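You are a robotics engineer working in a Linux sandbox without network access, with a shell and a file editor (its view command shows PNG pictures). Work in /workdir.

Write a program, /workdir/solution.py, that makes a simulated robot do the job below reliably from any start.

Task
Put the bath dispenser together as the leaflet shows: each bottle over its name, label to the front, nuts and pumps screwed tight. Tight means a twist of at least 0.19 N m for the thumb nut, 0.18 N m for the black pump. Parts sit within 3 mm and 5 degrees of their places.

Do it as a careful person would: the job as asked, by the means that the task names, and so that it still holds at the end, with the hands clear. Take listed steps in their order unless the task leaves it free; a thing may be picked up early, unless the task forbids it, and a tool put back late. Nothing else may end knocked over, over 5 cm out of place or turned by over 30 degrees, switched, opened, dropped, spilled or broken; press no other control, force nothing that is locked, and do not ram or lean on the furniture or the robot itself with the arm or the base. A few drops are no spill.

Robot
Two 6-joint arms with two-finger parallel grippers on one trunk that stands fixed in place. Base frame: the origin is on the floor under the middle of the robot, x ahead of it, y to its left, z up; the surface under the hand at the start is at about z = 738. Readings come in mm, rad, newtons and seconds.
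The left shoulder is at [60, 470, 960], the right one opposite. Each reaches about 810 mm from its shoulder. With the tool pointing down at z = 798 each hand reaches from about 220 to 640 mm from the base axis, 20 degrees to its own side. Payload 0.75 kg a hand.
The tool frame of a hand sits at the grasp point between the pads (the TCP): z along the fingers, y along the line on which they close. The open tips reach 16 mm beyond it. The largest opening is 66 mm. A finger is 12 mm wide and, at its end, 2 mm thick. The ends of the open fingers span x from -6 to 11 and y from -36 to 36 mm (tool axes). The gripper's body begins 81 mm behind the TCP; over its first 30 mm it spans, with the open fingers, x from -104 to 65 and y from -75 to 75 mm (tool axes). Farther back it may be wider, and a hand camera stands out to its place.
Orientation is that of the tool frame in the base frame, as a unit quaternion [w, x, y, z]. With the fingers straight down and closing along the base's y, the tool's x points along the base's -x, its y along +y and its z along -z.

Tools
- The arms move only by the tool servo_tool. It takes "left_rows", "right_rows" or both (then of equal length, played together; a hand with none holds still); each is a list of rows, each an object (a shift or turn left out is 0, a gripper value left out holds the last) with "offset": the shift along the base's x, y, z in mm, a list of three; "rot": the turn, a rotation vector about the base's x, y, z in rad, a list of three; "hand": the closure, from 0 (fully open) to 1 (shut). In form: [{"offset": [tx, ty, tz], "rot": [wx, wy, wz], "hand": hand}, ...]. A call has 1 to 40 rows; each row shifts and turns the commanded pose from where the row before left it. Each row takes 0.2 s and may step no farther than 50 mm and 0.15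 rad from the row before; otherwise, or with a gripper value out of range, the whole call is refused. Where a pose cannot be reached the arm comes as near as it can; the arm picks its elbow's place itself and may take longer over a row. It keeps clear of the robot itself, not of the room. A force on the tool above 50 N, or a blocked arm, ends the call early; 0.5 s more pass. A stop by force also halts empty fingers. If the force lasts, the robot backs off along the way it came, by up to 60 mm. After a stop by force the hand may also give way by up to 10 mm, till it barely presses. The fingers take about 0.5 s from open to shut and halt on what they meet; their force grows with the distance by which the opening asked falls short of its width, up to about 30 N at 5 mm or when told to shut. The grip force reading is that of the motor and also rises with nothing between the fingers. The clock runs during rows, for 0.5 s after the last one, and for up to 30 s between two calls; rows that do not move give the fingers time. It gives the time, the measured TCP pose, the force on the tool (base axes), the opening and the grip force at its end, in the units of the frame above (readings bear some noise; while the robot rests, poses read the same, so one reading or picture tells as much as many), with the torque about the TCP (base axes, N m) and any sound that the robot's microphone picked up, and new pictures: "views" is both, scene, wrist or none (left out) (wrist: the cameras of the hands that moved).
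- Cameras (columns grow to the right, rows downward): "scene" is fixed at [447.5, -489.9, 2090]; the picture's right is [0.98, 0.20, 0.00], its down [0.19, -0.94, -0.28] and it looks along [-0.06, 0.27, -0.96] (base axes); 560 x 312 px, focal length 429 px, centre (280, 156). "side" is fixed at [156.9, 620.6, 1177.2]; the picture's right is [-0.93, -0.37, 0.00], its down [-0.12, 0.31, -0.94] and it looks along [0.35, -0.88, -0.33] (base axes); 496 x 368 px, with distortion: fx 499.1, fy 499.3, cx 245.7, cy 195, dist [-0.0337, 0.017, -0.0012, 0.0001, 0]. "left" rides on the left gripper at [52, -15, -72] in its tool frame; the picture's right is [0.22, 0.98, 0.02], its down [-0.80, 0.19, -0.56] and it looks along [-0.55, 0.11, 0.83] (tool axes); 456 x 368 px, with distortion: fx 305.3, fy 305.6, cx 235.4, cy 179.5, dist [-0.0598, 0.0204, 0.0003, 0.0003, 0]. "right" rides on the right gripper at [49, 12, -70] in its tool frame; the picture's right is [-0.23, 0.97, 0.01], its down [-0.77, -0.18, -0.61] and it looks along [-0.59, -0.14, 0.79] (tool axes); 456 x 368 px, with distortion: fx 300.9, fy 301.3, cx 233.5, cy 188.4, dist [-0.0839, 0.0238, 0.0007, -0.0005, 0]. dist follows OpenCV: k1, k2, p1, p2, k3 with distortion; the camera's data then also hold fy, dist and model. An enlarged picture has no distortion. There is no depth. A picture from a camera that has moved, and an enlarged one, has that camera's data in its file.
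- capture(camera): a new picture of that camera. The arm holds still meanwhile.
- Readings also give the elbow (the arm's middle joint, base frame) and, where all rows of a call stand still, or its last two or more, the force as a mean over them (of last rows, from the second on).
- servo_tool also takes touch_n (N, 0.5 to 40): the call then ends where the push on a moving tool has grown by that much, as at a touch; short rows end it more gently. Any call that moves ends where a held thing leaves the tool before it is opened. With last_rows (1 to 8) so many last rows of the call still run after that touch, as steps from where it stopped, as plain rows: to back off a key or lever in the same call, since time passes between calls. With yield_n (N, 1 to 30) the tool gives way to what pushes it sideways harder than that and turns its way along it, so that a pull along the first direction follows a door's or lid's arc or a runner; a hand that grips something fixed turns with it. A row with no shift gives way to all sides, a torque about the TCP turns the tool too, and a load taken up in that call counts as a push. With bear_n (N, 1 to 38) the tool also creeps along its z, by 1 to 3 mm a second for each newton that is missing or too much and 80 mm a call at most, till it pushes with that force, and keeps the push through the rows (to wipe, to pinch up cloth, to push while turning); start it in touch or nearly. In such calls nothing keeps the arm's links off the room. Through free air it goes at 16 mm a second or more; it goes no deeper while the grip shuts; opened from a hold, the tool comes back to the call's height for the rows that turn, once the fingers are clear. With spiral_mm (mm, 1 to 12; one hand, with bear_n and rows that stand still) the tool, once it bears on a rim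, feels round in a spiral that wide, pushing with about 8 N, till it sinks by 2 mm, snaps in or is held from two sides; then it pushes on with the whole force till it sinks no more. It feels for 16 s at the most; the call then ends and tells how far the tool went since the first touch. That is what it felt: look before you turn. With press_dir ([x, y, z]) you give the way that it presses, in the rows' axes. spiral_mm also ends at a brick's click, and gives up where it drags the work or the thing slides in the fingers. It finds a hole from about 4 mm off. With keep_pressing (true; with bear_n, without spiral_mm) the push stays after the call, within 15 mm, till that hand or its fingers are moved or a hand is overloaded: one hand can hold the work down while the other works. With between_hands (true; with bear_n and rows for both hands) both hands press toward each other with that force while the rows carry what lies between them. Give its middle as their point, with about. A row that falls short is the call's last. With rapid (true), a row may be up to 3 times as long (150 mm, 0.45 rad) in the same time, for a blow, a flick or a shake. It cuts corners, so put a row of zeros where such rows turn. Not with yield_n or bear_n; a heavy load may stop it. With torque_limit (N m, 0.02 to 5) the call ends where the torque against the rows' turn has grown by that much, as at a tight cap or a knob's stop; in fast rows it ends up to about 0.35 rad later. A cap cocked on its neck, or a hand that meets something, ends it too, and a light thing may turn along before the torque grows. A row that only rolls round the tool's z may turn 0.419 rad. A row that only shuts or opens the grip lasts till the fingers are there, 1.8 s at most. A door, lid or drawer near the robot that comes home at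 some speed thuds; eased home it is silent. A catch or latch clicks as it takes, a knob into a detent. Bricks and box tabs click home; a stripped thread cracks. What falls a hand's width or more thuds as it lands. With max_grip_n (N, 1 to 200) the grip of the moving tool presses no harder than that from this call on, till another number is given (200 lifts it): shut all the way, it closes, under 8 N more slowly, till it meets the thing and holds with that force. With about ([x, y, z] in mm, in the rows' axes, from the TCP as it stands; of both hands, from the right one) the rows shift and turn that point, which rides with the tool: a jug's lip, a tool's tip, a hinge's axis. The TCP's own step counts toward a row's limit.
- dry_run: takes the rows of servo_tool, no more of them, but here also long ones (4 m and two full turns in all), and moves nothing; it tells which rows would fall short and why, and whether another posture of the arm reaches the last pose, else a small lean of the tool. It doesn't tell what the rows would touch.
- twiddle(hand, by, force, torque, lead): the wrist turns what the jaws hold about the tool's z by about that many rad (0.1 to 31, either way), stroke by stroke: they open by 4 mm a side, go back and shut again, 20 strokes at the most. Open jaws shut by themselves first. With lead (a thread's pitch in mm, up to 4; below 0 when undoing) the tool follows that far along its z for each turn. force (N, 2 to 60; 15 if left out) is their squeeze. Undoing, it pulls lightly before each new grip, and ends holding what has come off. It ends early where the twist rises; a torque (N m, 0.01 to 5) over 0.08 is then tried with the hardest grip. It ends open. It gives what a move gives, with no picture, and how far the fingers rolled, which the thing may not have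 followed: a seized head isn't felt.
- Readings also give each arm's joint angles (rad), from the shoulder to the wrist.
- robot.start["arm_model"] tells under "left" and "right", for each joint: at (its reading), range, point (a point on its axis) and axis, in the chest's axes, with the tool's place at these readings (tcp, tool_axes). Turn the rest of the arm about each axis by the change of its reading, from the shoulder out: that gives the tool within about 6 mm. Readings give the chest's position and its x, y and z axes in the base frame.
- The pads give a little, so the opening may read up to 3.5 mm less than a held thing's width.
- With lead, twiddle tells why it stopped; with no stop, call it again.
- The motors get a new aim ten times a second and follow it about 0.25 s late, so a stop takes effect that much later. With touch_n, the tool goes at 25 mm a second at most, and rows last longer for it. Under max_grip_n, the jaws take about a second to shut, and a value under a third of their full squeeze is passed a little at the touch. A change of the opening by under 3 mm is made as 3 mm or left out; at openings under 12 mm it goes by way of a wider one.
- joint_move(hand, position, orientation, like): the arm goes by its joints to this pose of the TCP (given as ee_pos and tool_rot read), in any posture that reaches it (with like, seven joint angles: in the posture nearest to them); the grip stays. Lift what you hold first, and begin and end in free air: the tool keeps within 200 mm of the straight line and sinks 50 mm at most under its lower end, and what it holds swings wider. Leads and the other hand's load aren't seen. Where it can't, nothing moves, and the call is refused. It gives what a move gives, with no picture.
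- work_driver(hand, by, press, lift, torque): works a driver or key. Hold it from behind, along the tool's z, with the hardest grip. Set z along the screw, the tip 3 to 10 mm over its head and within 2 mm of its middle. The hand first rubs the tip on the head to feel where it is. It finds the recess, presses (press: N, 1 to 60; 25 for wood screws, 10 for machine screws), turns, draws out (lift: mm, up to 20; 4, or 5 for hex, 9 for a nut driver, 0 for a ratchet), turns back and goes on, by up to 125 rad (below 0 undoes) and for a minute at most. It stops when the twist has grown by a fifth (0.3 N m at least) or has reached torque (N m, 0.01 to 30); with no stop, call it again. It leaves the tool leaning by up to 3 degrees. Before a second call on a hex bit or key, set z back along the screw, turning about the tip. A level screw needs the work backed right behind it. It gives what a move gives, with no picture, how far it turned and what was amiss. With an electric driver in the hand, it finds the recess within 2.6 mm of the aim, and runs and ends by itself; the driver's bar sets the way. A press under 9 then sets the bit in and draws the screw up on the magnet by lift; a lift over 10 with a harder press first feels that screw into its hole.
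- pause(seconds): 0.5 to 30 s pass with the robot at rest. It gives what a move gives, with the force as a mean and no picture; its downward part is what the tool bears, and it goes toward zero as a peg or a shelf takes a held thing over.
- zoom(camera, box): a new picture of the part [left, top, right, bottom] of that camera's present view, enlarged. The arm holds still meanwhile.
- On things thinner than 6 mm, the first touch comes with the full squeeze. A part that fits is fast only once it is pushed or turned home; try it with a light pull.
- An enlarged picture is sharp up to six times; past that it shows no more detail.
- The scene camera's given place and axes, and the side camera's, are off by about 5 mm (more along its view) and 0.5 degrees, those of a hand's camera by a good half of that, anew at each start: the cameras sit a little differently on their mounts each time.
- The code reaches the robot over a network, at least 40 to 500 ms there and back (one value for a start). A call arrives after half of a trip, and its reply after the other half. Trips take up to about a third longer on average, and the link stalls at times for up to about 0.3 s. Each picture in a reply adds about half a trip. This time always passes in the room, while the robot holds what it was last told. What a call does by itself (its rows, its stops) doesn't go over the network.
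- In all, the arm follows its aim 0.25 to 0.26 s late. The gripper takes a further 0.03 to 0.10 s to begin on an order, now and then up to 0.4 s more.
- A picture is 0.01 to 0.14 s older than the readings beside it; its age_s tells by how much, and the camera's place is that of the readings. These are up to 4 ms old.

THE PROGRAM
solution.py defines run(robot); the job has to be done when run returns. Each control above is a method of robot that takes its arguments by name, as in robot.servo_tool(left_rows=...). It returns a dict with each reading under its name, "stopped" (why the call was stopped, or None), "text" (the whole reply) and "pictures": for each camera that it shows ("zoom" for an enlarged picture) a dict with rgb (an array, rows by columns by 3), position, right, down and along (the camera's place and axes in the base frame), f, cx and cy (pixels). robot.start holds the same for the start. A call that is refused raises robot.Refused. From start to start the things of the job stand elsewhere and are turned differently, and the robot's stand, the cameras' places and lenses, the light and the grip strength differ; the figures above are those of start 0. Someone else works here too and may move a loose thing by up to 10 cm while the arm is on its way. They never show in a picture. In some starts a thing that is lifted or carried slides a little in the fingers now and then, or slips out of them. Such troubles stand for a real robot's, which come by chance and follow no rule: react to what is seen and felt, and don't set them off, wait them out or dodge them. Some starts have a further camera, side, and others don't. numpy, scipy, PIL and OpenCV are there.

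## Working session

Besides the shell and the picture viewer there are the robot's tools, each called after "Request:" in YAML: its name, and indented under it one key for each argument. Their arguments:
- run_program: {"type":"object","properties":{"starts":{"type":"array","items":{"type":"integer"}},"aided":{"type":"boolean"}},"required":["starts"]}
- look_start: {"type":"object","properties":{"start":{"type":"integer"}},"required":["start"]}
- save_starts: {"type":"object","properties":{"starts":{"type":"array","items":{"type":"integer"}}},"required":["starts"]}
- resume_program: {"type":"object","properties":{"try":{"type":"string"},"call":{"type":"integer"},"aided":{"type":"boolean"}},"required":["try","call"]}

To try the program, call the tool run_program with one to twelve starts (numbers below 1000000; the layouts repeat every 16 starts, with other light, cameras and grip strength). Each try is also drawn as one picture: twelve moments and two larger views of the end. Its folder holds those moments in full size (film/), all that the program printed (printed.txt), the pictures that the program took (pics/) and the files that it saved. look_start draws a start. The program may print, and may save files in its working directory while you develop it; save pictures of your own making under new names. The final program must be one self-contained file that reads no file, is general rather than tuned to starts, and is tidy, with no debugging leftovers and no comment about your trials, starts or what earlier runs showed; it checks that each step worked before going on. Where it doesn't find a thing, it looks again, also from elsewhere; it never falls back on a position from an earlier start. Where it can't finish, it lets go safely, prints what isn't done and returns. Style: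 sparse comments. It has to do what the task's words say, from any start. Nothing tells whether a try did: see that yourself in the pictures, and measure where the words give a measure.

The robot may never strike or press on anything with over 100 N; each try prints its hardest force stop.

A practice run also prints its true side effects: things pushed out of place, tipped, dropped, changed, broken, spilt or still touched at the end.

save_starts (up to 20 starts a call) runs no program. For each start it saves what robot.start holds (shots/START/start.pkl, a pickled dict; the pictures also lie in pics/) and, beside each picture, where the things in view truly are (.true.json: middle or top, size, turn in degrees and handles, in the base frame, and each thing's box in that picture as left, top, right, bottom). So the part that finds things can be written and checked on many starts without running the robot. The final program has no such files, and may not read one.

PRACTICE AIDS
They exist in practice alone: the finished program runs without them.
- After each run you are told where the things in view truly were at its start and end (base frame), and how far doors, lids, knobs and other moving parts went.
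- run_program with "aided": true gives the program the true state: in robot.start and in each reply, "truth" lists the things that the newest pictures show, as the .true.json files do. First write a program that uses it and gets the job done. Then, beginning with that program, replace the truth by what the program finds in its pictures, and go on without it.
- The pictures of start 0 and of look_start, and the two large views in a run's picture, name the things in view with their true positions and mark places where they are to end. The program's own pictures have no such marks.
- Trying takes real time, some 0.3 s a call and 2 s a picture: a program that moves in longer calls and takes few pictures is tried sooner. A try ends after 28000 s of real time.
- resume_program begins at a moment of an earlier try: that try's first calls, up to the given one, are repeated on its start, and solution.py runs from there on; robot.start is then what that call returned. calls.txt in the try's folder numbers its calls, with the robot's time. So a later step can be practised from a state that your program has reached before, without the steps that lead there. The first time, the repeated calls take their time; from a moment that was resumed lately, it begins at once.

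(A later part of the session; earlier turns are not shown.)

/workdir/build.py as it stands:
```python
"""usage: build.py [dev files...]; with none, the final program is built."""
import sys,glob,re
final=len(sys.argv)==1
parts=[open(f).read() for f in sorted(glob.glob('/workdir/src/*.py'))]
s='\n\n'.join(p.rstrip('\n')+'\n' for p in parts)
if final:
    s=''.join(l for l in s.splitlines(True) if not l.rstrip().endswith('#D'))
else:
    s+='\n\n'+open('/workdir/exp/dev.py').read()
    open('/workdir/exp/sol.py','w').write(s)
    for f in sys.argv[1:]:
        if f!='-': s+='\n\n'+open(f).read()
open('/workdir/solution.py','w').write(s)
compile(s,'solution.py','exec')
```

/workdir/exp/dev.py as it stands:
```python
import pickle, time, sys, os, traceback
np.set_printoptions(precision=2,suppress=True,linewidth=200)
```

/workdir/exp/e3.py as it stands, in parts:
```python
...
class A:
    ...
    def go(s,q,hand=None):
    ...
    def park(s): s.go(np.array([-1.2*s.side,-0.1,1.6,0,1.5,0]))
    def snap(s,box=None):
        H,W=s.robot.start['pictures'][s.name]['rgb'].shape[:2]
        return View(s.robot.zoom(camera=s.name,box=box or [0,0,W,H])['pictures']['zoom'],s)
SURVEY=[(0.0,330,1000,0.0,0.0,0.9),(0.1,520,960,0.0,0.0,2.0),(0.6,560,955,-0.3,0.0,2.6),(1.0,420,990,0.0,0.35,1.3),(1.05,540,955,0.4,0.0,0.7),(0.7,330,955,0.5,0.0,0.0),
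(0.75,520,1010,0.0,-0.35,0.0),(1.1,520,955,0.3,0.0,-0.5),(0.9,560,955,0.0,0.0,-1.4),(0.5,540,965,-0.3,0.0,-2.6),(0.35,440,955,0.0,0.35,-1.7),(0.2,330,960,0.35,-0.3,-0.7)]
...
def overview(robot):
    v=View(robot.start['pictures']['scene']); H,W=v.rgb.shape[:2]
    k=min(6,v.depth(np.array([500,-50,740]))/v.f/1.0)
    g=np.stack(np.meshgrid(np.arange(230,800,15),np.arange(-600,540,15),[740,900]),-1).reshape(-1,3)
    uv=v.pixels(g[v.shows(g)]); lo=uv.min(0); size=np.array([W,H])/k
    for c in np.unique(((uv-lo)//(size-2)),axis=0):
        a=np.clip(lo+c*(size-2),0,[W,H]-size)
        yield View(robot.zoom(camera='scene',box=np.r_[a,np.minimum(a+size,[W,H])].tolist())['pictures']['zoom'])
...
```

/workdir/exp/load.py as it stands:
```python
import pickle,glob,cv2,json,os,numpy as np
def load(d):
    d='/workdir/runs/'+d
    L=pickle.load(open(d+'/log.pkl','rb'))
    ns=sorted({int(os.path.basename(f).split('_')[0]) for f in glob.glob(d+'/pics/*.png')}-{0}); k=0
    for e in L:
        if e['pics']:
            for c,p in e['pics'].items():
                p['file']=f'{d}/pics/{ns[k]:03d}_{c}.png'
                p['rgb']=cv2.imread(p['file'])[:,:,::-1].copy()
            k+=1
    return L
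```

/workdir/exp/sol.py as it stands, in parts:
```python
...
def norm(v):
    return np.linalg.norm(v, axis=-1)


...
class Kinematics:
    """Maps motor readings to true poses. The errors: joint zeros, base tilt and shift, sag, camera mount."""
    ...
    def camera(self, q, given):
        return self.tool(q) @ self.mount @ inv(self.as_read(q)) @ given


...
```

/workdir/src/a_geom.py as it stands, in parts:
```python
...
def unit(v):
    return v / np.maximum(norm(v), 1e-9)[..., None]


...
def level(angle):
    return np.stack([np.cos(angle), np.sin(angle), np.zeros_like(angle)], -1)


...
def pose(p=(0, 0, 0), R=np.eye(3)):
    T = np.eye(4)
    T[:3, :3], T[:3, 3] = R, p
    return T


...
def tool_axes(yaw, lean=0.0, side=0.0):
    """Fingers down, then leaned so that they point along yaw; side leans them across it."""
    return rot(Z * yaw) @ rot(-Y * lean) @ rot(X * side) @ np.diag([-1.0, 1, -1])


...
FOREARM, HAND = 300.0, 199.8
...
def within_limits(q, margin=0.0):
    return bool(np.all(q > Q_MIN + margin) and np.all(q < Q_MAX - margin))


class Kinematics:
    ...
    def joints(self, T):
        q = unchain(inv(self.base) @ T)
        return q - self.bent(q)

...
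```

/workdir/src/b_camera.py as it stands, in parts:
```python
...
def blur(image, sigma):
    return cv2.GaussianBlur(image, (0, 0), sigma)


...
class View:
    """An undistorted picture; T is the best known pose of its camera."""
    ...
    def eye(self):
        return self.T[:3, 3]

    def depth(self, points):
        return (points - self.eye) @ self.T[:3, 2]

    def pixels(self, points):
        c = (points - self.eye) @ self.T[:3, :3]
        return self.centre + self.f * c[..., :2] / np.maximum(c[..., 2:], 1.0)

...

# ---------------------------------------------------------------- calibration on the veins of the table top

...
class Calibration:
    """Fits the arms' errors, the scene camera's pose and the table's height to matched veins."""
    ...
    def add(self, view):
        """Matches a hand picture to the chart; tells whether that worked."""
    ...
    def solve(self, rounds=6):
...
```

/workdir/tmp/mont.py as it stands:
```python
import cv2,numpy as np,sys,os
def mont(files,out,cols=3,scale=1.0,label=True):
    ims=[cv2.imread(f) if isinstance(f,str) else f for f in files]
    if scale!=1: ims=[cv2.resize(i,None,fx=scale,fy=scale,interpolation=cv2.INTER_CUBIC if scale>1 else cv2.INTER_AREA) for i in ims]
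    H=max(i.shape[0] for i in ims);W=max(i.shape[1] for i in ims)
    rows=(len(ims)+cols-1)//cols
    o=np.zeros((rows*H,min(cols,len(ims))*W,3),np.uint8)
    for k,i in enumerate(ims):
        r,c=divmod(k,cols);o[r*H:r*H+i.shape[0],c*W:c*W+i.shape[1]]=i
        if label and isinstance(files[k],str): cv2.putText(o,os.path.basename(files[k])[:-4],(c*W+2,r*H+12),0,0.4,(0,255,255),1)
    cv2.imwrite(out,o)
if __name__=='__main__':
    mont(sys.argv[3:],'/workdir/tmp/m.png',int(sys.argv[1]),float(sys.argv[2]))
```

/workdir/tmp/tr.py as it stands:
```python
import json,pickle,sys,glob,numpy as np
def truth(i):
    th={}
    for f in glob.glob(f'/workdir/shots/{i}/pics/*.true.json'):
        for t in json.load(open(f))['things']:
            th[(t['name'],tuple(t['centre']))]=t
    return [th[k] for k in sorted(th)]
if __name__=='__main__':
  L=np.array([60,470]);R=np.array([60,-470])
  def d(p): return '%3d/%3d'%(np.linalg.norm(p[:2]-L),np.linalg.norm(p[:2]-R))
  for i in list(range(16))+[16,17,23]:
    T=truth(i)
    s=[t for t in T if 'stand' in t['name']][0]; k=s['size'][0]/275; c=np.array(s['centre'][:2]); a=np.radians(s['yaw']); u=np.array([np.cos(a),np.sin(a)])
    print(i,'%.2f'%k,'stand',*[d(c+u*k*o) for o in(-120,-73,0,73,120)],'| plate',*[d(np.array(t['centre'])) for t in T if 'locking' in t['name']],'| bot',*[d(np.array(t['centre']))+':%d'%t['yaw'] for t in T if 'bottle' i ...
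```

Request:
run_program:
  starts: [0,1,2,3,4,5,6,7,8,9,10,11]
  aided: true

```text
start 0: the program ran to its end; ended at 86 s after 60 calls; force stops 0; side effects: none; picture: runs/008_start0/film.png
truly, at the start (base frame, mm): shampoo bottle middle [562.0, 59.0, 803.0], turned -111.0 degrees; conditioner bottle middle [339.0, -11.0, 803.0], turned -92.0 degrees; body wash bottle middle [427.0, 109.0, 803.0], turned -106.0 degrees; locking plate middle [595.0, -132.0, 752.0], turned -105.0 degrees; thumb nut middle [319.0, -216.0, 746.0], turned -80.0 degrees; thumb nut middle [576.0, -348.0, 746.0], turned -93.0 degrees; black pump middle [368.0, -433.0, 818.0], turned 4.0 degrees; black pump middle [441.0, -428.0, 818.0], turned 4.0 degrees; black pump middle [514.0, -423.0, 818.0], turned 4.0 degrees; pump block middle [441.0, -420.0, 789.0], turned -86.0 degrees; slate dispenser stand middle [468.0, -154.0, 805.0], turned -96.0 degrees; plate rest middle [590.0, -133.0, 744.0], turned -92.0 degrees
truly, at the end (base frame, mm): shampoo bottle middle [562.0, 59.0, 803.0], turned -111.0 degrees; conditioner bottle middle [339.0, -11.0, 803.0], turned -92.0 degrees; body wash bottle middle [427.0, 109.0, 803.0], turned -106.0 degrees; locking plate middle [595.0, -132.0, 752.0], turned -105.0 degrees; thumb nut middle [319.0, -216.0, 746.0], turned -80.0 degrees; thumb nut middle [576.0, -348.0, 746.0], turned -93.0 degrees; black pump middle [368.0, -433.0, 818.0], turned 4.0 degrees; black pump middle [441.0, -428.0, 818.0], turned 4.0 degrees; black pump middle [514.0, -423.0, 818.0], turned 4.0 degrees
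real 60

start 1: the program ran to its end; ended at 86 s after 61 calls; force stops 0; side effects: none; picture: runs/008_start1/film.png
truly, at the start (base frame, mm): shampoo bottle middle [636.0, 143.0, 808.0], turned -92.0 degrees; conditioner bottle middle [545.0, 273.0, 808.0], turned -67.0 degrees; body wash bottle middle [379.0, 121.0, 808.0], turned -179.0 degrees; locking plate middle [596.0, -80.0, 754.0], turned -97.0 degrees; thumb nut middle [358.0, -300.0, 748.0], turned -58.0 degrees; thumb nut middle [492.0, -284.0, 748.0], turned -99.0 degrees; black pump middle [443.0, -405.0, 824.0], turned 8.0 degrees; black pump middle [519.0, -394.0, 824.0], turned 8.0 degrees; black pump middle [595.0, -384.0, 824.0], turned 8.0 degrees; slate dispenser stand middle [478.0, -83.0, 810.0], turned -107.0 degrees; pump block middle [518.0, -386.0, 794.0], turned -82.0 degrees; plate rest middle [591.0, -81.0, 746.0], turned -111.0 degrees; leaflet middle [749.0, -93.0, 863.0], turned -100.0 degrees
truly, at the end (base frame, mm): shampoo bottle middle [636.0, 143.0, 808.0], turned -92.0 degrees; conditioner bottle middle [545.0, 273.0, 808.0], turned -67.0 degrees; body wash bottle middle [379.0, 121.0, 808.0], turned -179.0 degrees; locking plate middle [596.0, -80.0, 754.0], turned -97.0 degrees; thumb nut middle [358.0, -300.0, 748.0], turned -58.0 degrees; thumb nut middle [492.0, -284.0, 748.0], turned -99.0 degrees; black pump middle [443.0, -405.0, 824.0], turned 8.0 degrees; black pump middle [519.0, -394.0, 824.0], turned 8.0 degrees; black pump middle [595.0, -384.0, 824.0], turned 8.0 degrees
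real 60

start 2: the program ran to its end; ended at 94 s after 61 calls; force stops 0; side effects: none; picture: runs/008_start2/film.png
truly, at the start (base frame, mm): shampoo bottle middle [498.0, 332.0, 807.0], turned 118.0 degrees; conditioner bottle middle [418.0, 191.0, 807.0], turned 36.0 degrees; body wash bottle middle [577.0, 183.0, 807.0], turned 47.0 degrees; locking plate middle [668.0, -75.0, 755.0], turned -79.0 degrees; thumb nut middle [417.0, -189.0, 749.0], turned -62.0 degrees; thumb nut middle [483.0, -221.0, 749.0], turned -87.0 degrees; black pump middle [434.0, -308.0, 823.0], turned -11.0 degrees; black pump middle [507.0, -323.0, 823.0], turned -11.0 degrees; black pump middle [580.0, -337.0, 823.0], turned -11.0 degrees; pump block middle [509.0, -315.0, 793.0], turned -101.0 degrees; slate dispenser stand middle [498.0, 0.0, 809.0], turned -113.0 degrees; plate rest middle [673.0, -76.0, 747.0], turned -73.0 degrees
truly, at the end (base frame, mm): shampoo bottle middle [498.0, 332.0, 807.0], turned 118.0 degrees; conditioner bottle middle [418.0, 191.0, 807.0], turned 36.0 degrees; body wash bottle middle [577.0, 183.0, 807.0], turned 47.0 degrees; locking plate middle [668.0, -75.0, 755.0], turned -79.0 degrees; thumb nut middle [417.0, -189.0, 749.0], turned -62.0 degrees; thumb nut middle [483.0, -221.0, 749.0], turned -87.0 degrees; black pump middle [434.0, -308.0, 823.0], turned -11.0 degrees; black pump middle [507.0, -323.0, 823.0], turned -11.0 degrees; black pump middle [580.0, -337.0, 823.0], turned -11.0 degrees
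real 65

start 3: the program ran to its end; ended at 92 s after 60 calls; force stops 0; side effects: none; picture: runs/008_start3/film.png
truly, at the start (base frame, mm): shampoo bottle middle [352.0, 33.0, 814.0], turned -113.0 degrees; conditioner bottle middle [530.0, 339.0, 814.0], turned -124.0 degrees; body wash bottle middle [542.0, 212.0, 814.0], turned 120.0 degrees; locking plate middle [602.0, -56.0, 764.0], turned -107.0 degrees; thumb nut middle [340.0, -161.0, 757.0], turned -79.0 degrees; thumb nut middle [369.0, -211.0, 757.0], turned -56.0 degrees; black pump middle [394.0, -385.0, 829.0], turned 4.0 degrees; black pump middle [467.0, -380.0, 829.0], turned 4.0 degrees; black pump middle [540.0, -375.0, 829.0], turned 4.0 degrees; pump block middle [467.0, -373.0, 801.0], turned -86.0 degrees; slate dispenser stand middle [481.0, -64.0, 816.0], turned -106.0 degrees
truly, at the end (base frame, mm): shampoo bottle middle [352.0, 33.0, 814.0], turned -113.0 degrees; conditioner bottle middle [530.0, 339.0, 814.0], turned -124.0 degrees; body wash bottle middle [542.0, 212.0, 814.0], turned 120.0 degrees; locking plate middle [602.0, -56.0, 764.0], turned -107.0 degrees; thumb nut middle [340.0, -161.0, 757.0], turned -79.0 degrees; thumb nut middle [369.0, -211.0, 757.0], turned -56.0 degrees; black pump middle [394.0, -385.0, 829.0], turned 4.0 degrees; black pump middle [467.0, -380.0, 829.0], turned 4.0 degrees; black pump middle [540.0, -375.0, 829.0], turned 4.0 degrees
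real 62

start 4: the program ran to its end; ended at 95 s after 62 calls; force stops 0; side effects: none; picture: runs/008_start4/film.png
truly, at the start (base frame, mm): shampoo bottle middle [513.0, 313.0, 814.0], turned -68.0 degrees; conditioner bottle middle [568.0, 248.0, 814.0], turned -58.0 degrees; body wash bottle middle [400.0, 34.0, 814.0], turned 82.0 degrees; locking plate middle [613.0, 11.0, 761.0], turned -73.0 degrees; thumb nut middle [615.0, -174.0, 755.0], turned -25.0 degrees; thumb nut middle [526.0, -239.0, 755.0], turned -67.0 degrees; black pump middle [444.0, -362.0, 830.0], turned 4.0 degrees; black pump middle [522.0, -357.0, 830.0], turned 11.0 degrees; black pump middle [597.0, -351.0, 830.0], turned 4.0 degrees; pump block middle [520.0, -348.0, 800.0], turned -86.0 degrees; slate dispenser stand middle [510.0, -36.0, 816.0], turned -82.0 degrees; plate rest middle [610.0, 16.0, 752.0], turned -76.0 degrees
truly, at the end (base frame, mm): shampoo bottle middle [513.0, 313.0, 814.0], turned -68.0 degrees; conditioner bottle middle [568.0, 248.0, 814.0], turned -58.0 degrees; body wash bottle middle [400.0, 34.0, 814.0], turned 82.0 degrees; locking plate middle [613.0, 11.0, 761.0], turned -73.0 degrees; thumb nut middle [615.0, -174.0, 755.0], turned -25.0 degrees; thumb nut middle [526.0, -239.0, 755.0], turned -67.0 degrees; black pump middle [444.0, -362.0, 830.0], turned 4.0 degrees; black pump middle [522.0, -357.0, 830.0], turned 11.0 degrees; black pump middle [597.0, -351.0, 830.0], turned 4.0 degrees
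real 67

start 5: the program ran to its end; ended at 92 s after 61 calls; force stops 0; side effects: none; picture: runs/008_start5/film.png
truly, at the start (base frame, mm): shampoo bottle middle [597.0, 70.0, 809.0], turned -138.0 degrees; conditioner bottle middle [535.0, 178.0, 809.0], turned -102.0 degrees; body wash bottle middle [368.0, 116.0, 809.0], turned 87.0 degrees; locking plate middle [596.0, -119.0, 759.0], turned -88.0 degrees; thumb nut middle [370.0, -250.0, 753.0], turned -95.0 degrees; thumb nut middle [453.0, -302.0, 753.0], turned -137.0 degrees; black pump middle [338.0, -382.0, 823.0], turned -17.0 degrees; black pump middle [404.0, -407.0, 823.0], turned -21.0 degrees; black pump middle [471.0, -433.0, 823.0], turned -21.0 degrees; pump block middle [407.0, -400.0, 795.0], turned -111.0 degrees; slate dispenser stand middle [468.0, -108.0, 810.0], turned -82.0 degrees; plate rest middle [594.0, -117.0, 751.0], turned -99.0 degrees
truly, at the end (base frame, mm): shampoo bottle middle [597.0, 70.0, 809.0], turned -138.0 degrees; conditioner bottle middle [535.0, 178.0, 809.0], turned -102.0 degrees; body wash bottle middle [368.0, 116.0, 809.0], turned 87.0 degrees; locking plate middle [596.0, -119.0, 759.0], turned -88.0 degrees; thumb nut middle [370.0, -250.0, 753.0], turned -95.0 degrees; thumb nut middle [453.0, -302.0, 753.0], turned -137.0 degrees; black pump middle [338.0, -382.0, 823.0], turned -17.0 degrees; black pump middle [404.0, -407.0, 823.0], turned -21.0 degrees; black pump middle [471.0, -433.0, 823.0], turned -21.0 degrees
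real 62

start 6: the program ran to its end; ended at 95 s after 62 calls; force stops 0; side effects: none; picture: runs/008_start6/film.png
truly, at the start (base frame, mm): shampoo bottle middle [426.0, 269.0, 806.0], turned -83.0 degrees; conditioner bottle middle [662.0, 243.0, 806.0], turned 100.0 degrees; body wash bottle middle [524.0, 323.0, 806.0], turned 25.0 degrees; locking plate middle [644.0, -56.0, 756.0], turned 100.0 degrees; thumb nut middle [371.0, -192.0, 750.0], turned -79.0 degrees; thumb nut middle [493.0, -177.0, 750.0], turned -132.0 degrees; black pump middle [463.0, -271.0, 821.0], turned -9.0 degrees; black pump middle [534.0, -282.0, 821.0], turned -9.0 degrees; black pump middle [604.0, -293.0, 821.0], turned -9.0 degrees; slate dispenser stand middle [486.0, 12.0, 807.0], turned -71.0 degrees; pump block middle [535.0, -274.0, 793.0], turned -99.0 degrees; plate rest middle [642.0, -53.0, 748.0], turned -93.0 degrees
truly, at the end (base frame, mm): shampoo bottle middle [426.0, 269.0, 806.0], turned -83.0 degrees; conditioner bottle middle [662.0, 243.0, 806.0], turned 100.0 degrees; body wash bottle middle [524.0, 323.0, 806.0], turned 25.0 degrees; locking plate middle [644.0, -56.0, 756.0], turned 100.0 degrees; thumb nut middle [371.0, -192.0, 750.0], turned -79.0 degrees; thumb nut middle [493.0, -177.0, 750.0], turned -132.0 degrees; black pump middle [463.0, -271.0, 821.0], turned -9.0 degrees; black pump middle [534.0, -282.0, 821.0], turned -9.0 degrees; black pump middle [604.0, -293.0, 821.0], turned -9.0 degrees
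real 64

start 7: the program ran to its end; ended at 102 s after 62 calls; force stops 0; side effects: none; picture: runs/008_start7/film.png
truly, at the start (base frame, mm): shampoo bottle middle [555.0, 299.0, 807.0], turned -6.0 degrees; conditioner bottle middle [521.0, 369.0, 807.0], turned -54.0 degrees; body wash bottle middle [392.0, 174.0, 807.0], turned -94.0 degrees; locking plate middle [655.0, 85.0, 756.0], turned 81.0 degrees; thumb nut middle [454.0, -215.0, 749.0], turned -121.0 degrees; thumb nut middle [660.0, -200.0, 749.0], turned -87.0 degrees; black pump middle [422.0, -338.0, 822.0], turned 16.0 degrees; black pump middle [493.0, -318.0, 822.0], turned 10.0 degrees; black pump middle [564.0, -298.0, 822.0], turned 16.0 degrees; slate dispenser stand middle [530.0, -18.0, 808.0], turned -99.0 degrees; pump block middle [491.0, -311.0, 793.0], turned -74.0 degrees; plate rest middle [655.0, 81.0, 748.0], turned -92.0 degrees
truly, at the end (base frame, mm): shampoo bottle middle [555.0, 299.0, 807.0], turned -6.0 degrees; conditioner bottle middle [521.0, 369.0, 807.0], turned -54.0 degrees; body wash bottle middle [392.0, 174.0, 807.0], turned -94.0 degrees; locking plate middle [655.0, 85.0, 756.0], turned 81.0 degrees; thumb nut middle [454.0, -215.0, 749.0], turned -121.0 degrees; thumb nut middle [660.0, -200.0, 749.0], turned -87.0 degrees; black pump middle [422.0, -338.0, 822.0], turned 16.0 degrees; black pump middle [493.0, -318.0, 822.0], turned 10.0 degrees; black pump middle [564.0, -298.0, 822.0], turned 16.0 degrees
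real 67

start 8: the program ran to its end; ended at 104 s after 63 calls; force stops 0; side effects: none; picture: runs/008_start8/film.png
truly, at the start (base frame, mm): shampoo bottle middle [501.0, 150.0, 814.0], turned -65.0 degrees; conditioner bottle middle [549.0, 39.0, 814.0], turned 107.0 degrees; body wash bottle middle [452.0, 66.0, 814.0], turned -106.0 degrees; locking plate middle [532.0, -263.0, 759.0], turned -119.0 degrees; thumb nut middle [342.0, -366.0, 753.0], turned -107.0 degrees; thumb nut middle [303.0, -322.0, 753.0], turned 103.0 degrees; black pump middle [280.0, -495.0, 830.0], turned 10.0 degrees; black pump middle [357.0, -482.0, 830.0], turned 10.0 degrees; black pump middle [433.0, -469.0, 830.0], turned 10.0 degrees; pump block middle [355.0, -474.0, 799.0], turned -80.0 degrees; slate dispenser stand middle [426.0, -181.0, 815.0], turned -135.0 degrees; plate rest middle [529.0, -265.0, 751.0], turned -115.0 degrees
truly, at the end (base frame, mm): shampoo bottle middle [501.0, 150.0, 814.0], turned -65.0 degrees; conditioner bottle middle [549.0, 39.0, 814.0], turned 107.0 degrees; body wash bottle middle [452.0, 66.0, 814.0], turned -106.0 degrees; locking plate middle [532.0, -263.0, 759.0], turned -119.0 degrees; thumb nut middle [342.0, -366.0, 753.0], turned -107.0 degrees; thumb nut middle [303.0, -322.0, 753.0], turned 103.0 degrees; black pump middle [280.0, -495.0, 830.0], turned 10.0 degrees; black pump middle [357.0, -482.0, 830.0], turned 10.0 degrees; black pump middle [433.0, -469.0, 830.0], turned 10.0 degrees
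real 72

start 9: the program ran to its end; ended at 96 s after 62 calls; force stops 0; side effects: none; picture: runs/008_start9/film.png
truly, at the start (base frame, mm): shampoo bottle middle [529.0, 194.0, 816.0], turned -110.0 degrees; conditioner bottle middle [385.0, 102.0, 816.0], turned -97.0 degrees; body wash bottle middle [612.0, 126.0, 816.0], turned 160.0 degrees; locking plate middle [630.0, -190.0, 760.0], turned -110.0 degrees; thumb nut middle [332.0, -159.0, 754.0], turned -44.0 degrees; thumb nut middle [452.0, -325.0, 754.0], turned -113.0 degrees; black pump middle [429.0, -490.0, 833.0], turned 28.0 degrees; black pump middle [502.0, -458.0, 833.0], turned 24.0 degrees; black pump middle [575.0, -426.0, 833.0], turned 24.0 degrees; slate dispenser stand middle [498.0, -134.0, 818.0], turned -95.0 degrees; plate rest middle [630.0, -194.0, 751.0], turned -92.0 degrees
truly, at the end (base frame, mm): shampoo bottle middle [529.0, 194.0, 816.0], turned -110.0 degrees; conditioner bottle middle [385.0, 102.0, 816.0], turned -97.0 degrees; body wash bottle middle [612.0, 126.0, 816.0], turned 160.0 degrees; locking plate middle [630.0, -190.0, 760.0], turned -110.0 degrees; thumb nut middle [332.0, -159.0, 754.0], turned -44.0 degrees; thumb nut middle [452.0, -325.0, 754.0], turned -113.0 degrees; black pump middle [429.0, -490.0, 833.0], turned 28.0 degrees; black pump middle [502.0, -458.0, 833.0], turned 24.0 degrees; black pump middle [575.0, -426.0, 833.0], turned 24.0 degrees
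real 64

start 10: the program ran to its end; ended at 91 s after 61 calls; force stops 0; side effects: none; picture: runs/008_start10/film.png
truly, at the start (base frame, mm): shampoo bottle middle [460.0, 174.0, 803.0], turned -77.0 degrees; conditioner bottle middle [568.0, 252.0, 803.0], turned -51.0 degrees; body wash bottle middle [353.0, 199.0, 803.0], turned -23.0 degrees; locking plate middle [616.0, 42.0, 748.0], turned -92.0 degrees; thumb nut middle [401.0, -204.0, 741.0], turned -92.0 degrees; thumb nut middle [642.0, -172.0, 741.0], turned -111.0 degrees; black pump middle [424.0, -391.0, 819.0], turned 26.0 degrees; black pump middle [496.0, -357.0, 819.0], turned 26.0 degrees; black pump middle [567.0, -322.0, 819.0], turned 26.0 degrees; pump block middle [492.0, -349.0, 788.0], turned -64.0 degrees; slate dispenser stand middle [482.0, -32.0, 804.0], turned -86.0 degrees; plate rest middle [613.0, 40.0, 739.0], turned -73.0 degrees
truly, at the end (base frame, mm): shampoo bottle middle [460.0, 174.0, 803.0], turned -77.0 degrees; conditioner bottle middle [568.0, 252.0, 803.0], turned -51.0 degrees; body wash bottle middle [353.0, 199.0, 803.0], turned -23.0 degrees; locking plate middle [616.0, 42.0, 748.0], turned -92.0 degrees; thumb nut middle [401.0, -204.0, 741.0], turned -92.0 degrees; thumb nut middle [642.0, -172.0, 741.0], turned -111.0 degrees; black pump middle [424.0, -391.0, 819.0], turned 26.0 degrees; black pump middle [496.0, -357.0, 819.0], turned 26.0 degrees; black pump middle [567.0, -322.0, 819.0], turned 26.0 degrees
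real 63

start 11: the program ran to its end; ended at 91 s after 62 calls; force stops 0; side effects: none; picture: runs/008_start11/film.png
truly, at the start (base frame, mm): shampoo bottle middle [444.0, 94.0, 800.0], turned -117.0 degrees; conditioner bottle middle [597.0, 217.0, 800.0], turned -65.0 degrees; body wash bottle middle [497.0, 385.0, 800.0], turned 54.0 degrees; locking plate middle [632.0, -80.0, 748.0], turned -109.0 degrees; thumb nut middle [397.0, -229.0, 742.0], turned -82.0 degrees; thumb nut middle [493.0, -231.0, 742.0], turned -118.0 degrees; black pump middle [341.0, -312.0, 815.0], turned -20.0 degrees; black pump middle [411.0, -338.0, 815.0], turned -20.0 degrees; black pump middle [481.0, -364.0, 815.0], turned -16.0 degrees; pump block middle [414.0, -331.0, 786.0], turned -110.0 degrees; slate dispenser stand middle [518.0, -45.0, 801.0], turned -99.0 degrees; plate rest middle [628.0, -79.0, 740.0], turned -87.0 degrees
truly, at the end (base frame, mm): shampoo bottle middle [444.0, 94.0, 800.0], turned -117.0 degrees; conditioner bottle middle [597.0, 217.0, 800.0], turned -65.0 degrees; body wash bottle middle [497.0, 385.0, 800.0], turned 54.0 degrees; locking plate middle [632.0, -80.0, 748.0], turned -109.0 degrees; thumb nut middle [397.0, -229.0, 742.0], turned -82.0 degrees; thumb nut middle [493.0, -231.0, 742.0], turned -118.0 degrees; black pump middle [341.0, -312.0, 815.0], turned -20.0 degrees; black pump middle [411.0, -338.0, 815.0], turned -20.0 degrees; black pump middle [481.0, -364.0, 815.0], turned -16.0 degrees
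real 62
```

Request:
run_program:
  starts: [12,13,14,15]
  aided: true

```text
start 12: the program ran to its end; ended at 85 s after 62 calls; force stops 0; side effects: none; picture: runs/009_start12/film.png
truly, at the start (base frame, mm): shampoo bottle middle [476.0, 268.0, 807.0], turned -128.0 degrees; conditioner bottle middle [445.0, 23.0, 807.0], turned 33.0 degrees; body wash bottle middle [565.0, -6.0, 807.0], turned -34.0 degrees; locking plate middle [602.0, -196.0, 760.0], turned 77.0 degrees; thumb nut middle [312.0, -196.0, 753.0], turned -88.0 degrees; thumb nut middle [436.0, -380.0, 753.0], turned -99.0 degrees; black pump middle [391.0, -486.0, 822.0], turned 17.0 degrees; black pump middle [458.0, -466.0, 822.0], turned 15.0 degrees; black pump middle [525.0, -445.0, 822.0], turned 17.0 degrees; pump block middle [456.0, -459.0, 794.0], turned -73.0 degrees; slate dispenser stand middle [441.0, -167.0, 809.0], turned -91.0 degrees; plate rest middle [598.0, -195.0, 752.0], turned -100.0 degrees
truly, at the end (base frame, mm): shampoo bottle middle [476.0, 268.0, 807.0], turned -128.0 degrees; conditioner bottle middle [445.0, 23.0, 807.0], turned 33.0 degrees; body wash bottle middle [565.0, -6.0, 807.0], turned -34.0 degrees; locking plate middle [602.0, -196.0, 760.0], turned 77.0 degrees; thumb nut middle [312.0, -196.0, 753.0], turned -88.0 degrees; thumb nut middle [436.0, -380.0, 753.0], turned -99.0 degrees; black pump middle [391.0, -486.0, 822.0], turned 17.0 degrees; black pump middle [458.0, -466.0, 822.0], turned 15.0 degrees; black pump middle [525.0, -445.0, 822.0], turned 17.0 degrees
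real 59

start 13: the program ran to its end; ended at 92 s after 60 calls; force stops 0; side effects: none; picture: runs/009_start13/film.png
truly, at the start (base frame, mm): shampoo bottle middle [612.0, 149.0, 814.0], turned -108.0 degrees; conditioner bottle middle [503.0, 152.0, 814.0], turned -118.0 degrees; body wash bottle middle [358.0, 211.0, 814.0], turned -51.0 degrees; locking plate middle [587.0, -117.0, 760.0], turned 60.0 degrees; thumb nut middle [379.0, -166.0, 754.0], turned -179.0 degrees; thumb nut middle [467.0, -240.0, 754.0], turned -58.0 degrees; black pump middle [432.0, -358.0, 830.0], turned -17.0 degrees; black pump middle [506.0, -380.0, 830.0], turned -17.0 degrees; black pump middle [579.0, -402.0, 830.0], turned -17.0 degrees; pump block middle [508.0, -372.0, 800.0], turned -107.0 degrees; slate dispenser stand middle [461.0, -50.0, 816.0], turned -89.0 degrees; plate rest middle [582.0, -116.0, 752.0], turned -92.0 degrees
truly, at the end (base frame, mm): shampoo bottle middle [612.0, 149.0, 814.0], turned -108.0 degrees; conditioner bottle middle [503.0, 152.0, 814.0], turned -118.0 degrees; body wash bottle middle [358.0, 211.0, 814.0], turned -51.0 degrees; locking plate middle [587.0, -117.0, 760.0], turned 60.0 degrees; thumb nut middle [379.0, -166.0, 754.0], turned -179.0 degrees; thumb nut middle [467.0, -240.0, 754.0], turned -58.0 degrees; black pump middle [432.0, -358.0, 830.0], turned -17.0 degrees; black pump middle [506.0, -380.0, 830.0], turned -17.0 degrees; black pump middle [579.0, -402.0, 830.0], turned -17.0 degrees
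real 61

start 14: the program ran to its end; ended at 99 s after 62 calls; force stops 0; side effects: none; picture: runs/009_start14/film.png
truly, at the start (base frame, mm): shampoo bottle middle [508.0, 214.0, 798.0], turned -55.0 degrees; conditioner bottle middle [665.0, 33.0, 798.0], turned 122.0 degrees; body wash bottle middle [392.0, 3.0, 798.0], turned 70.0 degrees; locking plate middle [590.0, -244.0, 749.0], turned 65.0 degrees; thumb nut middle [466.0, -345.0, 743.0], turned -122.0 degrees; thumb nut middle [403.0, -199.0, 743.0], turned -88.0 degrees; black pump middle [378.0, -427.0, 812.0], turned -16.0 degrees; black pump middle [446.0, -446.0, 812.0], turned -16.0 degrees; black pump middle [513.0, -465.0, 812.0], turned -16.0 degrees; pump block middle [448.0, -439.0, 785.0], turned -106.0 degrees; slate dispenser stand middle [521.0, -140.0, 799.0], turned -108.0 degrees; plate rest middle [593.0, -243.0, 741.0], turned -104.0 degrees
truly, at the end (base frame, mm): shampoo bottle middle [508.0, 214.0, 798.0], turned -55.0 degrees; conditioner bottle middle [665.0, 33.0, 798.0], turned 122.0 degrees; body wash bottle middle [392.0, 3.0, 798.0], turned 70.0 degrees; locking plate middle [590.0, -244.0, 749.0], turned 65.0 degrees; thumb nut middle [466.0, -345.0, 743.0], turned -122.0 degrees; thumb nut middle [403.0, -199.0, 743.0], turned -88.0 degrees; black pump middle [378.0, -427.0, 812.0], turned -16.0 degrees; black pump middle [446.0, -446.0, 812.0], turned -16.0 degrees; black pump middle [513.0, -465.0, 812.0], turned -16.0 degrees
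real 66

start 15: the program ran to its end; ended at 80 s after 62 calls; force stops 0; side effects: none; picture: runs/009_start15/film.png
truly, at the start (base frame, mm): shampoo bottle middle [570.0, 239.0, 799.0], turned -65.0 degrees; conditioner bottle middle [513.0, 416.0, 799.0], turned 124.0 degrees; body wash bottle middle [375.0, 164.0, 799.0], turned 46.0 degrees; locking plate middle [608.0, 50.0, 752.0], turned 88.0 degrees; thumb nut middle [487.0, -242.0, 745.0], turned -69.0 degrees; thumb nut middle [454.0, -182.0, 745.0], turned -115.0 degrees; black pump middle [605.0, -297.0, 814.0], turned 39.0 degrees; black pump middle [660.0, -254.0, 814.0], turned 39.0 degrees; black pump middle [714.0, -211.0, 814.0], turned 39.0 degrees; slate dispenser stand middle [468.0, 6.0, 801.0], turned -96.0 degrees; plate rest middle [609.0, 52.0, 744.0], turned -108.0 degrees
truly, at the end (base frame, mm): shampoo bottle middle [570.0, 239.0, 799.0], turned -65.0 degrees; conditioner bottle middle [513.0, 416.0, 799.0], turned 124.0 degrees; body wash bottle middle [375.0, 164.0, 799.0], turned 46.0 degrees; locking plate middle [608.0, 50.0, 752.0], turned 88.0 degrees; thumb nut middle [487.0, -242.0, 745.0], turned -69.0 degrees; thumb nut middle [454.0, -182.0, 745.0], turned -115.0 degrees; black pump middle [605.0, -297.0, 814.0], turned 39.0 degrees; black pump middle [660.0, -254.0, 814.0], turned 39.0 degrees; black pump middle [714.0, -211.0, 814.0], turned 39.0 degrees
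real 58
```

```bash
ls /workdir/runs
```

```text
002_start0
003_start0
005_start0
005_start1
005_start2
005_start3
006_start1
007_start1
008_start0
008_start1
008_start10
008_start11
008_start2
008_start3
008_start4
008_start5
008_start6
008_start7
008_start8
008_start9
009_start12
009_start13
009_start14
009_start15
```

```bash
cd /workdir
python3 - <<'E'
s=open('/workdir/src/b_camera.py').read()
s=s.replace('''# ---------------------------------------------------------------- calibration on''','''def stitched(tiles):
    """One large view from enlarged pictures of the same camera."""
    f = tiles[0].f
    spans = np.array([(c - t.centre) * f / t.f for t in tiles for c in (0, np.array(t.valid.shape[::-1]))])
    centre, size = -spans.min(0), tuple(np.ptp(spans, axis=0).astype(int))
    total, count = np.zeros(size[::-1] + (3,), np.float32), np.zeros(size[::-1], np.float32)
    for t in tiles:
        M = np.c_[np.eye(2) * f / t.f, centre - t.centre * f / t.f]
        inside = cv2.warpAffine(np.pad(t.valid[2:-2, 2:-2], 2).astype(np.float32), M, size) > 0.99
        total += cv2.warpAffine(t.rgb, M, size, flags=cv2.INTER_CUBIC) * inside[..., None]
        count += inside
    whole = tiles[0]
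    whole.rgb = (total / np.maximum(count, 1)[..., None]).round().astype(np.uint8)
    whole.centre, whole.valid = centre, (count > 0).astype(np.uint8)
    return whole


# ---------------------------------------------------------------- calibration on''')
open('/workdir/src/b_camera.py','w').write(s)
E
python3 build.py -; cat > exp/cal_all.py <<'E'
from sol import *
from load import load
sys.path.insert(0,'/workdir/tmp')
from tr import truth
class FA:
    def __init__(s,name): s.name=name; s.side=1 if name=='right' else -1; s.kin=Kinematics(np.array([60,-470.*s.side,960]))
    def read(s,r): s.q=np.array(r[s.name+'_joint angles'])[[0,1,3,4,5,6]]*[s.side,1,1,s.side,1,s.side]
def do(st,d=None):
    L=load(d or f'{8 if st<12 else 9:03d}_start{st}'); arms={h:FA(h) for h in('left','right')}; t=time.time()
    ov=stitched([View(e['pics']['zoom']) for e in L if e['tag']=='tile'])
    gap=cv2.morphologyEx(ov.valid,cv2.MORPH_CLOSE,np.ones((7,7)))-ov.valid
    ov.rgb=cv2.inpaint(ov.rgb,gap,2,cv2.INPAINT_TELEA); ov.valid+=gap
    C=Calibration(ov,arms); V=[];ok=[]
    for e in L:
        if 'left_ee_pos' in e['r']:
            for a in arms.values(): a.read(e['r'])
        if e['name']=='zoom' and e['args']['camera'] in arms:
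            v=View(e['pics']['zoom'],arms[e['args']['camera']]); V.append(v); v.tag=e['tag']
            if e['tag']=='cal': ok.append(C.add(v))
    t1=time.time(); C.solve()
    for v in V: v.T=arms[v.name].kin.camera(v.q,v.given)
    ov.T=C.scene
    z=np.mean([t['foot_top_z'][0] for t in truth(st%16) if 'bottle' in t['name'] or 'nut' in t['name']])
    print(st,''.join('x.'[o] for o in ok),'table err %.1f'%(C.table-z),'slack',np.std([s['slack'] for s in C.sights],0),'max %.1f'%max(norm(s['slack']) for s in C.sights),'|x| %.1f %.1f %.1f'%(norm(C.x),*[norm(a.kin.errors) for a in arms.values()]),'t %.0f %.0f'%(t1-t,time.time()-t1),flush=True)
    return dict(ov=ov,V=V,C=C,arms=arms)
if __name__=='__main__':
    import cal_all
    for st in map(int,sys.argv[1:]): pickle.dump(cal_all.do(st),open(f'/workdir/tmp/cal{st}.pkl','wb'))
E
cd exp; export OMP_NUM_THREADS=1; python3 cal_all.py 0 1 2 3 4 5 6 7 & python3 cal_all.py 8 9 10 11 12 13 14 15; wait; python3 - <<'E'
from cal_all import *
D=[pickle.load(open(f'/workdir/tmp/cal{st}.pkl','rb')) for st in range(16)]
E=np.array([a.kin.errors for d in D for a in d['arms'].values()]); print(E.mean(0),E.std(0),sep='\n')
E=np.array([d['C'].x for d in D]); print(E.mean(0),E.std(0),sep='\n')
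E
```

```text
0 ........................ table err -1.4 slack [0.37 0.4  0.42 0.28 0.43 0.48] max 1.4 |x| 1.6 3.1 2.2 t 9 0
8 ........................ table err -1.4 slack [0.46 0.31 0.48 0.41 0.5  0.45] max 1.8 |x| 3.8 2.5 3.0 t 11 0
1 ........................ table err -1.0 slack [0.5  0.33 0.6  0.34 0.33 0.44] max 2.0 |x| 1.7 3.8 2.9 t 10 0
9 ........................ table err 0.1 slack [0.48 0.51 0.61 0.38 0.53 0.62] max 2.2 |x| 1.2 2.6 2.7 t 10 0
2 ........................ table err -0.7 slack [0.37 0.55 0.49 0.32 0.32 0.39] max 1.9 |x| 2.1 2.3 2.7 t 10 0
10 ........................ table err -0.4 slack [0.38 0.35 0.62 0.26 0.33 0.43] max 1.7 |x| 1.2 2.4 2.4 t 11 0
3 ........................ table err 0.7 slack [0.51 0.46 0.53 0.36 0.63 0.66] max 2.3 |x| 3.3 3.8 2.9 t 10 0
11 ........................ table err -1.3 slack [0.48 0.46 0.47 0.36 0.5  0.4 ] max 1.7 |x| 1.6 4.7 1.3 t 11 0
4 ........................ table err 0.2 slack [0.4  0.51 0.61 0.25 0.51 0.46] max 1.9 |x| 1.0 3.1 1.5 t 12 0
12 ........................ table err 0.0 slack [0.35 0.48 0.53 0.37 0.31 0.33] max 1.6 |x| 1.9 2.7 3.2 t 12 0
5 x....................... table err -0.5 slack [0.58 0.69 0.56 0.48 0.68 0.85] max 3.3 |x| 2.1 3.1 3.2 t 11 0
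13 ........................ table err -0.7 slack [0.42 0.36 0.43 0.28 0.28 0.45] max 1.8 |x| 1.7 2.0 2.9 t 9 0
6 ........................ table err 0.4 slack [0.51 0.48 0.44 0.32 0.41 0.59] max 2.1 |x| 1.5 1.7 2.9 t 11 0
14 ........................ table err 0.0 slack [0.44 0.48 0.56 0.38 0.49 0.49] max 2.0 |x| 1.8 2.5 2.8 t 12 0
7 ........................ table err -0.6 slack [0.57 0.53 0.55 0.54 0.5  0.88] max 3.0 |x| 1.6 1.9 3.3 t 10 0
15 ........................ table err -0.0 slack [0.42 0.59 0.67 0.39 0.34 0.47] max 2.2 |x| 2.5 2.2 2.4 t 11 0
[-0.08  0.06  0.05  0.09 -0.19  0.34  0.03 -0.07 -0.07  0.01 -0.02  0.04  0.02  0.03  0.03  0.21  0.12  0.5   0.05]
[0.5  0.58 0.39 0.81 0.69 1.19 0.39 0.76 0.4  0.59 0.33 0.2  0.18 0.73 0.55 1.01 0.54 0.63 0.21]
[ 0.5  -0.04  0.09  0.07  0.21 -0.22  0.11]
[0.94 0.66 0.67 0.64 0.55 1.03 0.5 ]
```

```bash
cd /workdir; cat > exp/e4.py <<'E'
main0=main
def main(robot):
    arms={h:A(robot,h) for h in('left','right')}
    for a in arms.values(): a.park()
    robot.tag='tile'; tiles=list(overview(robot))
    for a in arms.values():
        robot.tag='cal'
        for b,r,z,lean,side,yaw in SURVEY:
            b*=a.side; R=tool_axes(b-yaw*a.side,lean,side*a.side); p=a.kin.shoulder+level(b)*r+R[:,2]*HAND; p[2]=z
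            a.go(a.kin.joints(pose(p,R))); a.snap()
        a.park()
    th={}
    for t in robot.capture(camera='scene')['truth']: th.setdefault(t['name'].split()[-1],[]).append(np.array(t['centre']))
    def look(a,X0,yaw,lean,dist,side=0):
        R=tool_axes(yaw,lean,side); p=X0-R@(np.array([50,0,-70])+unit(np.array([-0.25,0,1]))*dist); q=a.kin.joints(pose(p,R))
        if not within_limits(q) or p[2]<915: print('skip',p,q); return False
        a.go(q); return True
    def zo(a,v,X0,size):
        H,W=robot.start['pictures'][a.name]['rgb'].shape[:2]; P=robot.start['pictures'][a.name]
        uv=(v.pixels(X0)-v.centre)*P['f']/v.f+[P['cx'],P['cy']]; s=np.array([W,H])*np.clip(size*P['f']/v.depth(X0)/H,1/6,1)
        lo=np.clip(uv-s/2,0,[W,H]-s); a.snap(np.r_[lo,np.minimum(lo+s,[W,H])].tolist())
    l,r=arms['left'],arms['right']
    s=th['stand'][0]; u=level(np.radians(-106)); 
    for a,views in((r,[(0.0,0.5),(0.9,0.5),(1.4,0.3),(0.7,-0.1)]),(l,[(-0.2,0.55),(-1.0,0.3)])):
        for yaw,lean in views:
            if look(a,s,yaw,lean,310):
                robot.tag='stand'; v=a.snap(); zo(a,v,s-30*Z,260)
                for k in(-1,1): zo(a,v,s+u*k*120+40*Z,130); zo(a,v,s+u*k*60-35*Z,150)
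                robot.tag='plate'
                for k in(-1,1): zo(a,v,th['plate'][0]+u*k*80,150)
        if a is r:
          for name,X0,size in(('nut',th['nut'][0],90),('pump',th['pump'][1]+45*Z,110)):
            for yaw,lean in((-0.6,0.5),(0.3,0.5),(1.3,0.5),(0.2,-0.1)):
                if look(a,X0,yaw,lean,300 if name=='nut' else 230): robot.tag=name; v=a.snap(); zo(a,v,X0,size)
        else:
            X0=th['bottle'][0]
            for yaw,lean in((-0.2,0.6),(-0.9,0.6),(-1.6,0.6),(-0.9,-0.1)):
                if look(a,X0,yaw,lean,280): robot.tag='bottle'; v=a.snap(); zo(a,v,X0,180); zo(a,v,X0+40*Z,110)
        a.park()
    X0=np.array([420,-130,1010.])
    look(l,X0+Z*30,-1.1,1.25,300)
    for hand in(0,0.6):
        for yaw in(-1.1,-0.3,0.47,1.25,2.04):
            r.go(r.kin.joints(pose(X0-Z*30,tool_axes(yaw))),hand); robot.tag='hand'; v=l.snap(); zo(l,v,X0,190)
        robot.tag='own'; r.snap()
    r.go(r.aim,1); r.snap()
    robot.tag='conv'; r.go(r.kin.joints(pose([500,-130,960],tool_axes(0.2,0.2))),0); r.snap(); r.snap([114,0,342,184]); r.snap([190,40,304,132])
E
python3 build.py exp/e3.py exp/e4.py
```

```text
(no output)
```

Request:
run_program:
  starts: [19]
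  aided: true

```text
start 19: the program crashed; ended at 80 s after 63 calls; force stops 0; side effects: none; picture: runs/010_start19/film.png
truly, at the start (base frame, mm): shampoo bottle middle [352.0, 33.0, 814.0], turned -113.0 degrees; conditioner bottle middle [530.0, 339.0, 814.0], turned -124.0 degrees; body wash bottle middle [542.0, 212.0, 814.0], turned 120.0 degrees; locking plate middle [602.0, -56.0, 764.0], turned -107.0 degrees; thumb nut middle [340.0, -161.0, 757.0], turned -79.0 degrees; thumb nut middle [369.0, -211.0, 757.0], turned -56.0 degrees; black pump middle [394.0, -385.0, 829.0], turned 4.0 degrees; black pump middle [467.0, -380.0, 829.0], turned 4.0 degrees; black pump middle [540.0, -375.0, 829.0], turned 4.0 degrees; pump block middle [467.0, -373.0, 801.0], turned -86.0 degrees; slate dispenser stand middle [481.0, -64.0, 816.0], turned -106.0 degrees
truly, at the end (base frame, mm): shampoo bottle middle [352.0, 33.0, 814.0], turned -113.0 degrees; conditioner bottle middle [530.0, 339.0, 814.0], turned -124.0 degrees; body wash bottle middle [542.0, 212.0, 814.0], turned 120.0 degrees; locking plate middle [602.0, -56.0, 764.0], turned -107.0 degrees; thumb nut middle [340.0, -161.0, 757.0], turned -79.0 degrees; thumb nut middle [369.0, -211.0, 757.0], turned -56.0 degrees; black pump middle [394.0, -385.0, 829.0], turned 4.0 degrees; black pump middle [467.0, -380.0, 829.0], turned 4.0 degrees; black pump middle [540.0, -375.0, 829.0], turned 4.0 degrees
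real 46
Traceback (most recent call last):
  File "solution.py", line 395, in run
    try: main(robot)
         ~~~~^^^^^^^
  File "solution.py", line 441, in main
    s=th['stand'][0]; u=level(np.radians(-106));
      ~~^^^^^^^^^
KeyError: 'stand'
```

```bash
cd /workdir/exp; cat > a5.py <<'E'
from cal_all import *
import glob
from mont import mont
d=do(19,os.path.basename(sorted(glob.glob('/workdir/runs/*_start19'))[-1])); pickle.dump(d,open('/workdir/tmp/geo.pkl','wb'))
V=[v for v in d['V'] if v.tag=='conv']
for v in V[1:]:
    k=V[0].f/v.f; M=np.c_[np.eye(2)*k,V[0].centre-v.centre*k]; sz=V[0].valid.shape[::-1]
    a=cv2.warpAffine(blur(v.rgb.mean(2),0.5/k),M,sz); m=cv2.warpAffine(v.valid,M,sz); ys,xs=np.nonzero(m); sl=np.s_[ys.min()+3:ys.max()-3,xs.min()+3:xs.max()-3]
    W=np.eye(2,3,dtype=np.float32); print(v.f,cv2.findTransformECC(a[sl].astype(np.float32),V[0].rgb.mean(2)[sl].astype(np.float32),W,cv2.MOTION_TRANSLATION))
H=[v.rgb[::-1,::-1,::-1] for v in d['V'] if v.tag=='hand']
mont([cv2.convertScaleAbs(H[i],alpha=1.8) for i in(0,4,1,5,11,13)],'/workdir/tmp/m.png',3)
E
python3 a5.py
```

```text
19 ........................ table err 1.3 slack [0.42 0.46 0.45 0.35 0.63 0.77] max 2.1 |x| 2.5 3.2 3.1 t 11 0Traceback (most recent call last):
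  File "/workdir/exp/a5.py", line 11, in <module>
    mont([cv2.convertScaleAbs(H[i],alpha=1.8) for i in(0,4,1,5,11,13)],'/workdir/tmp/m.png',3)
                              ~^^^
IndexError: list index out of range
```

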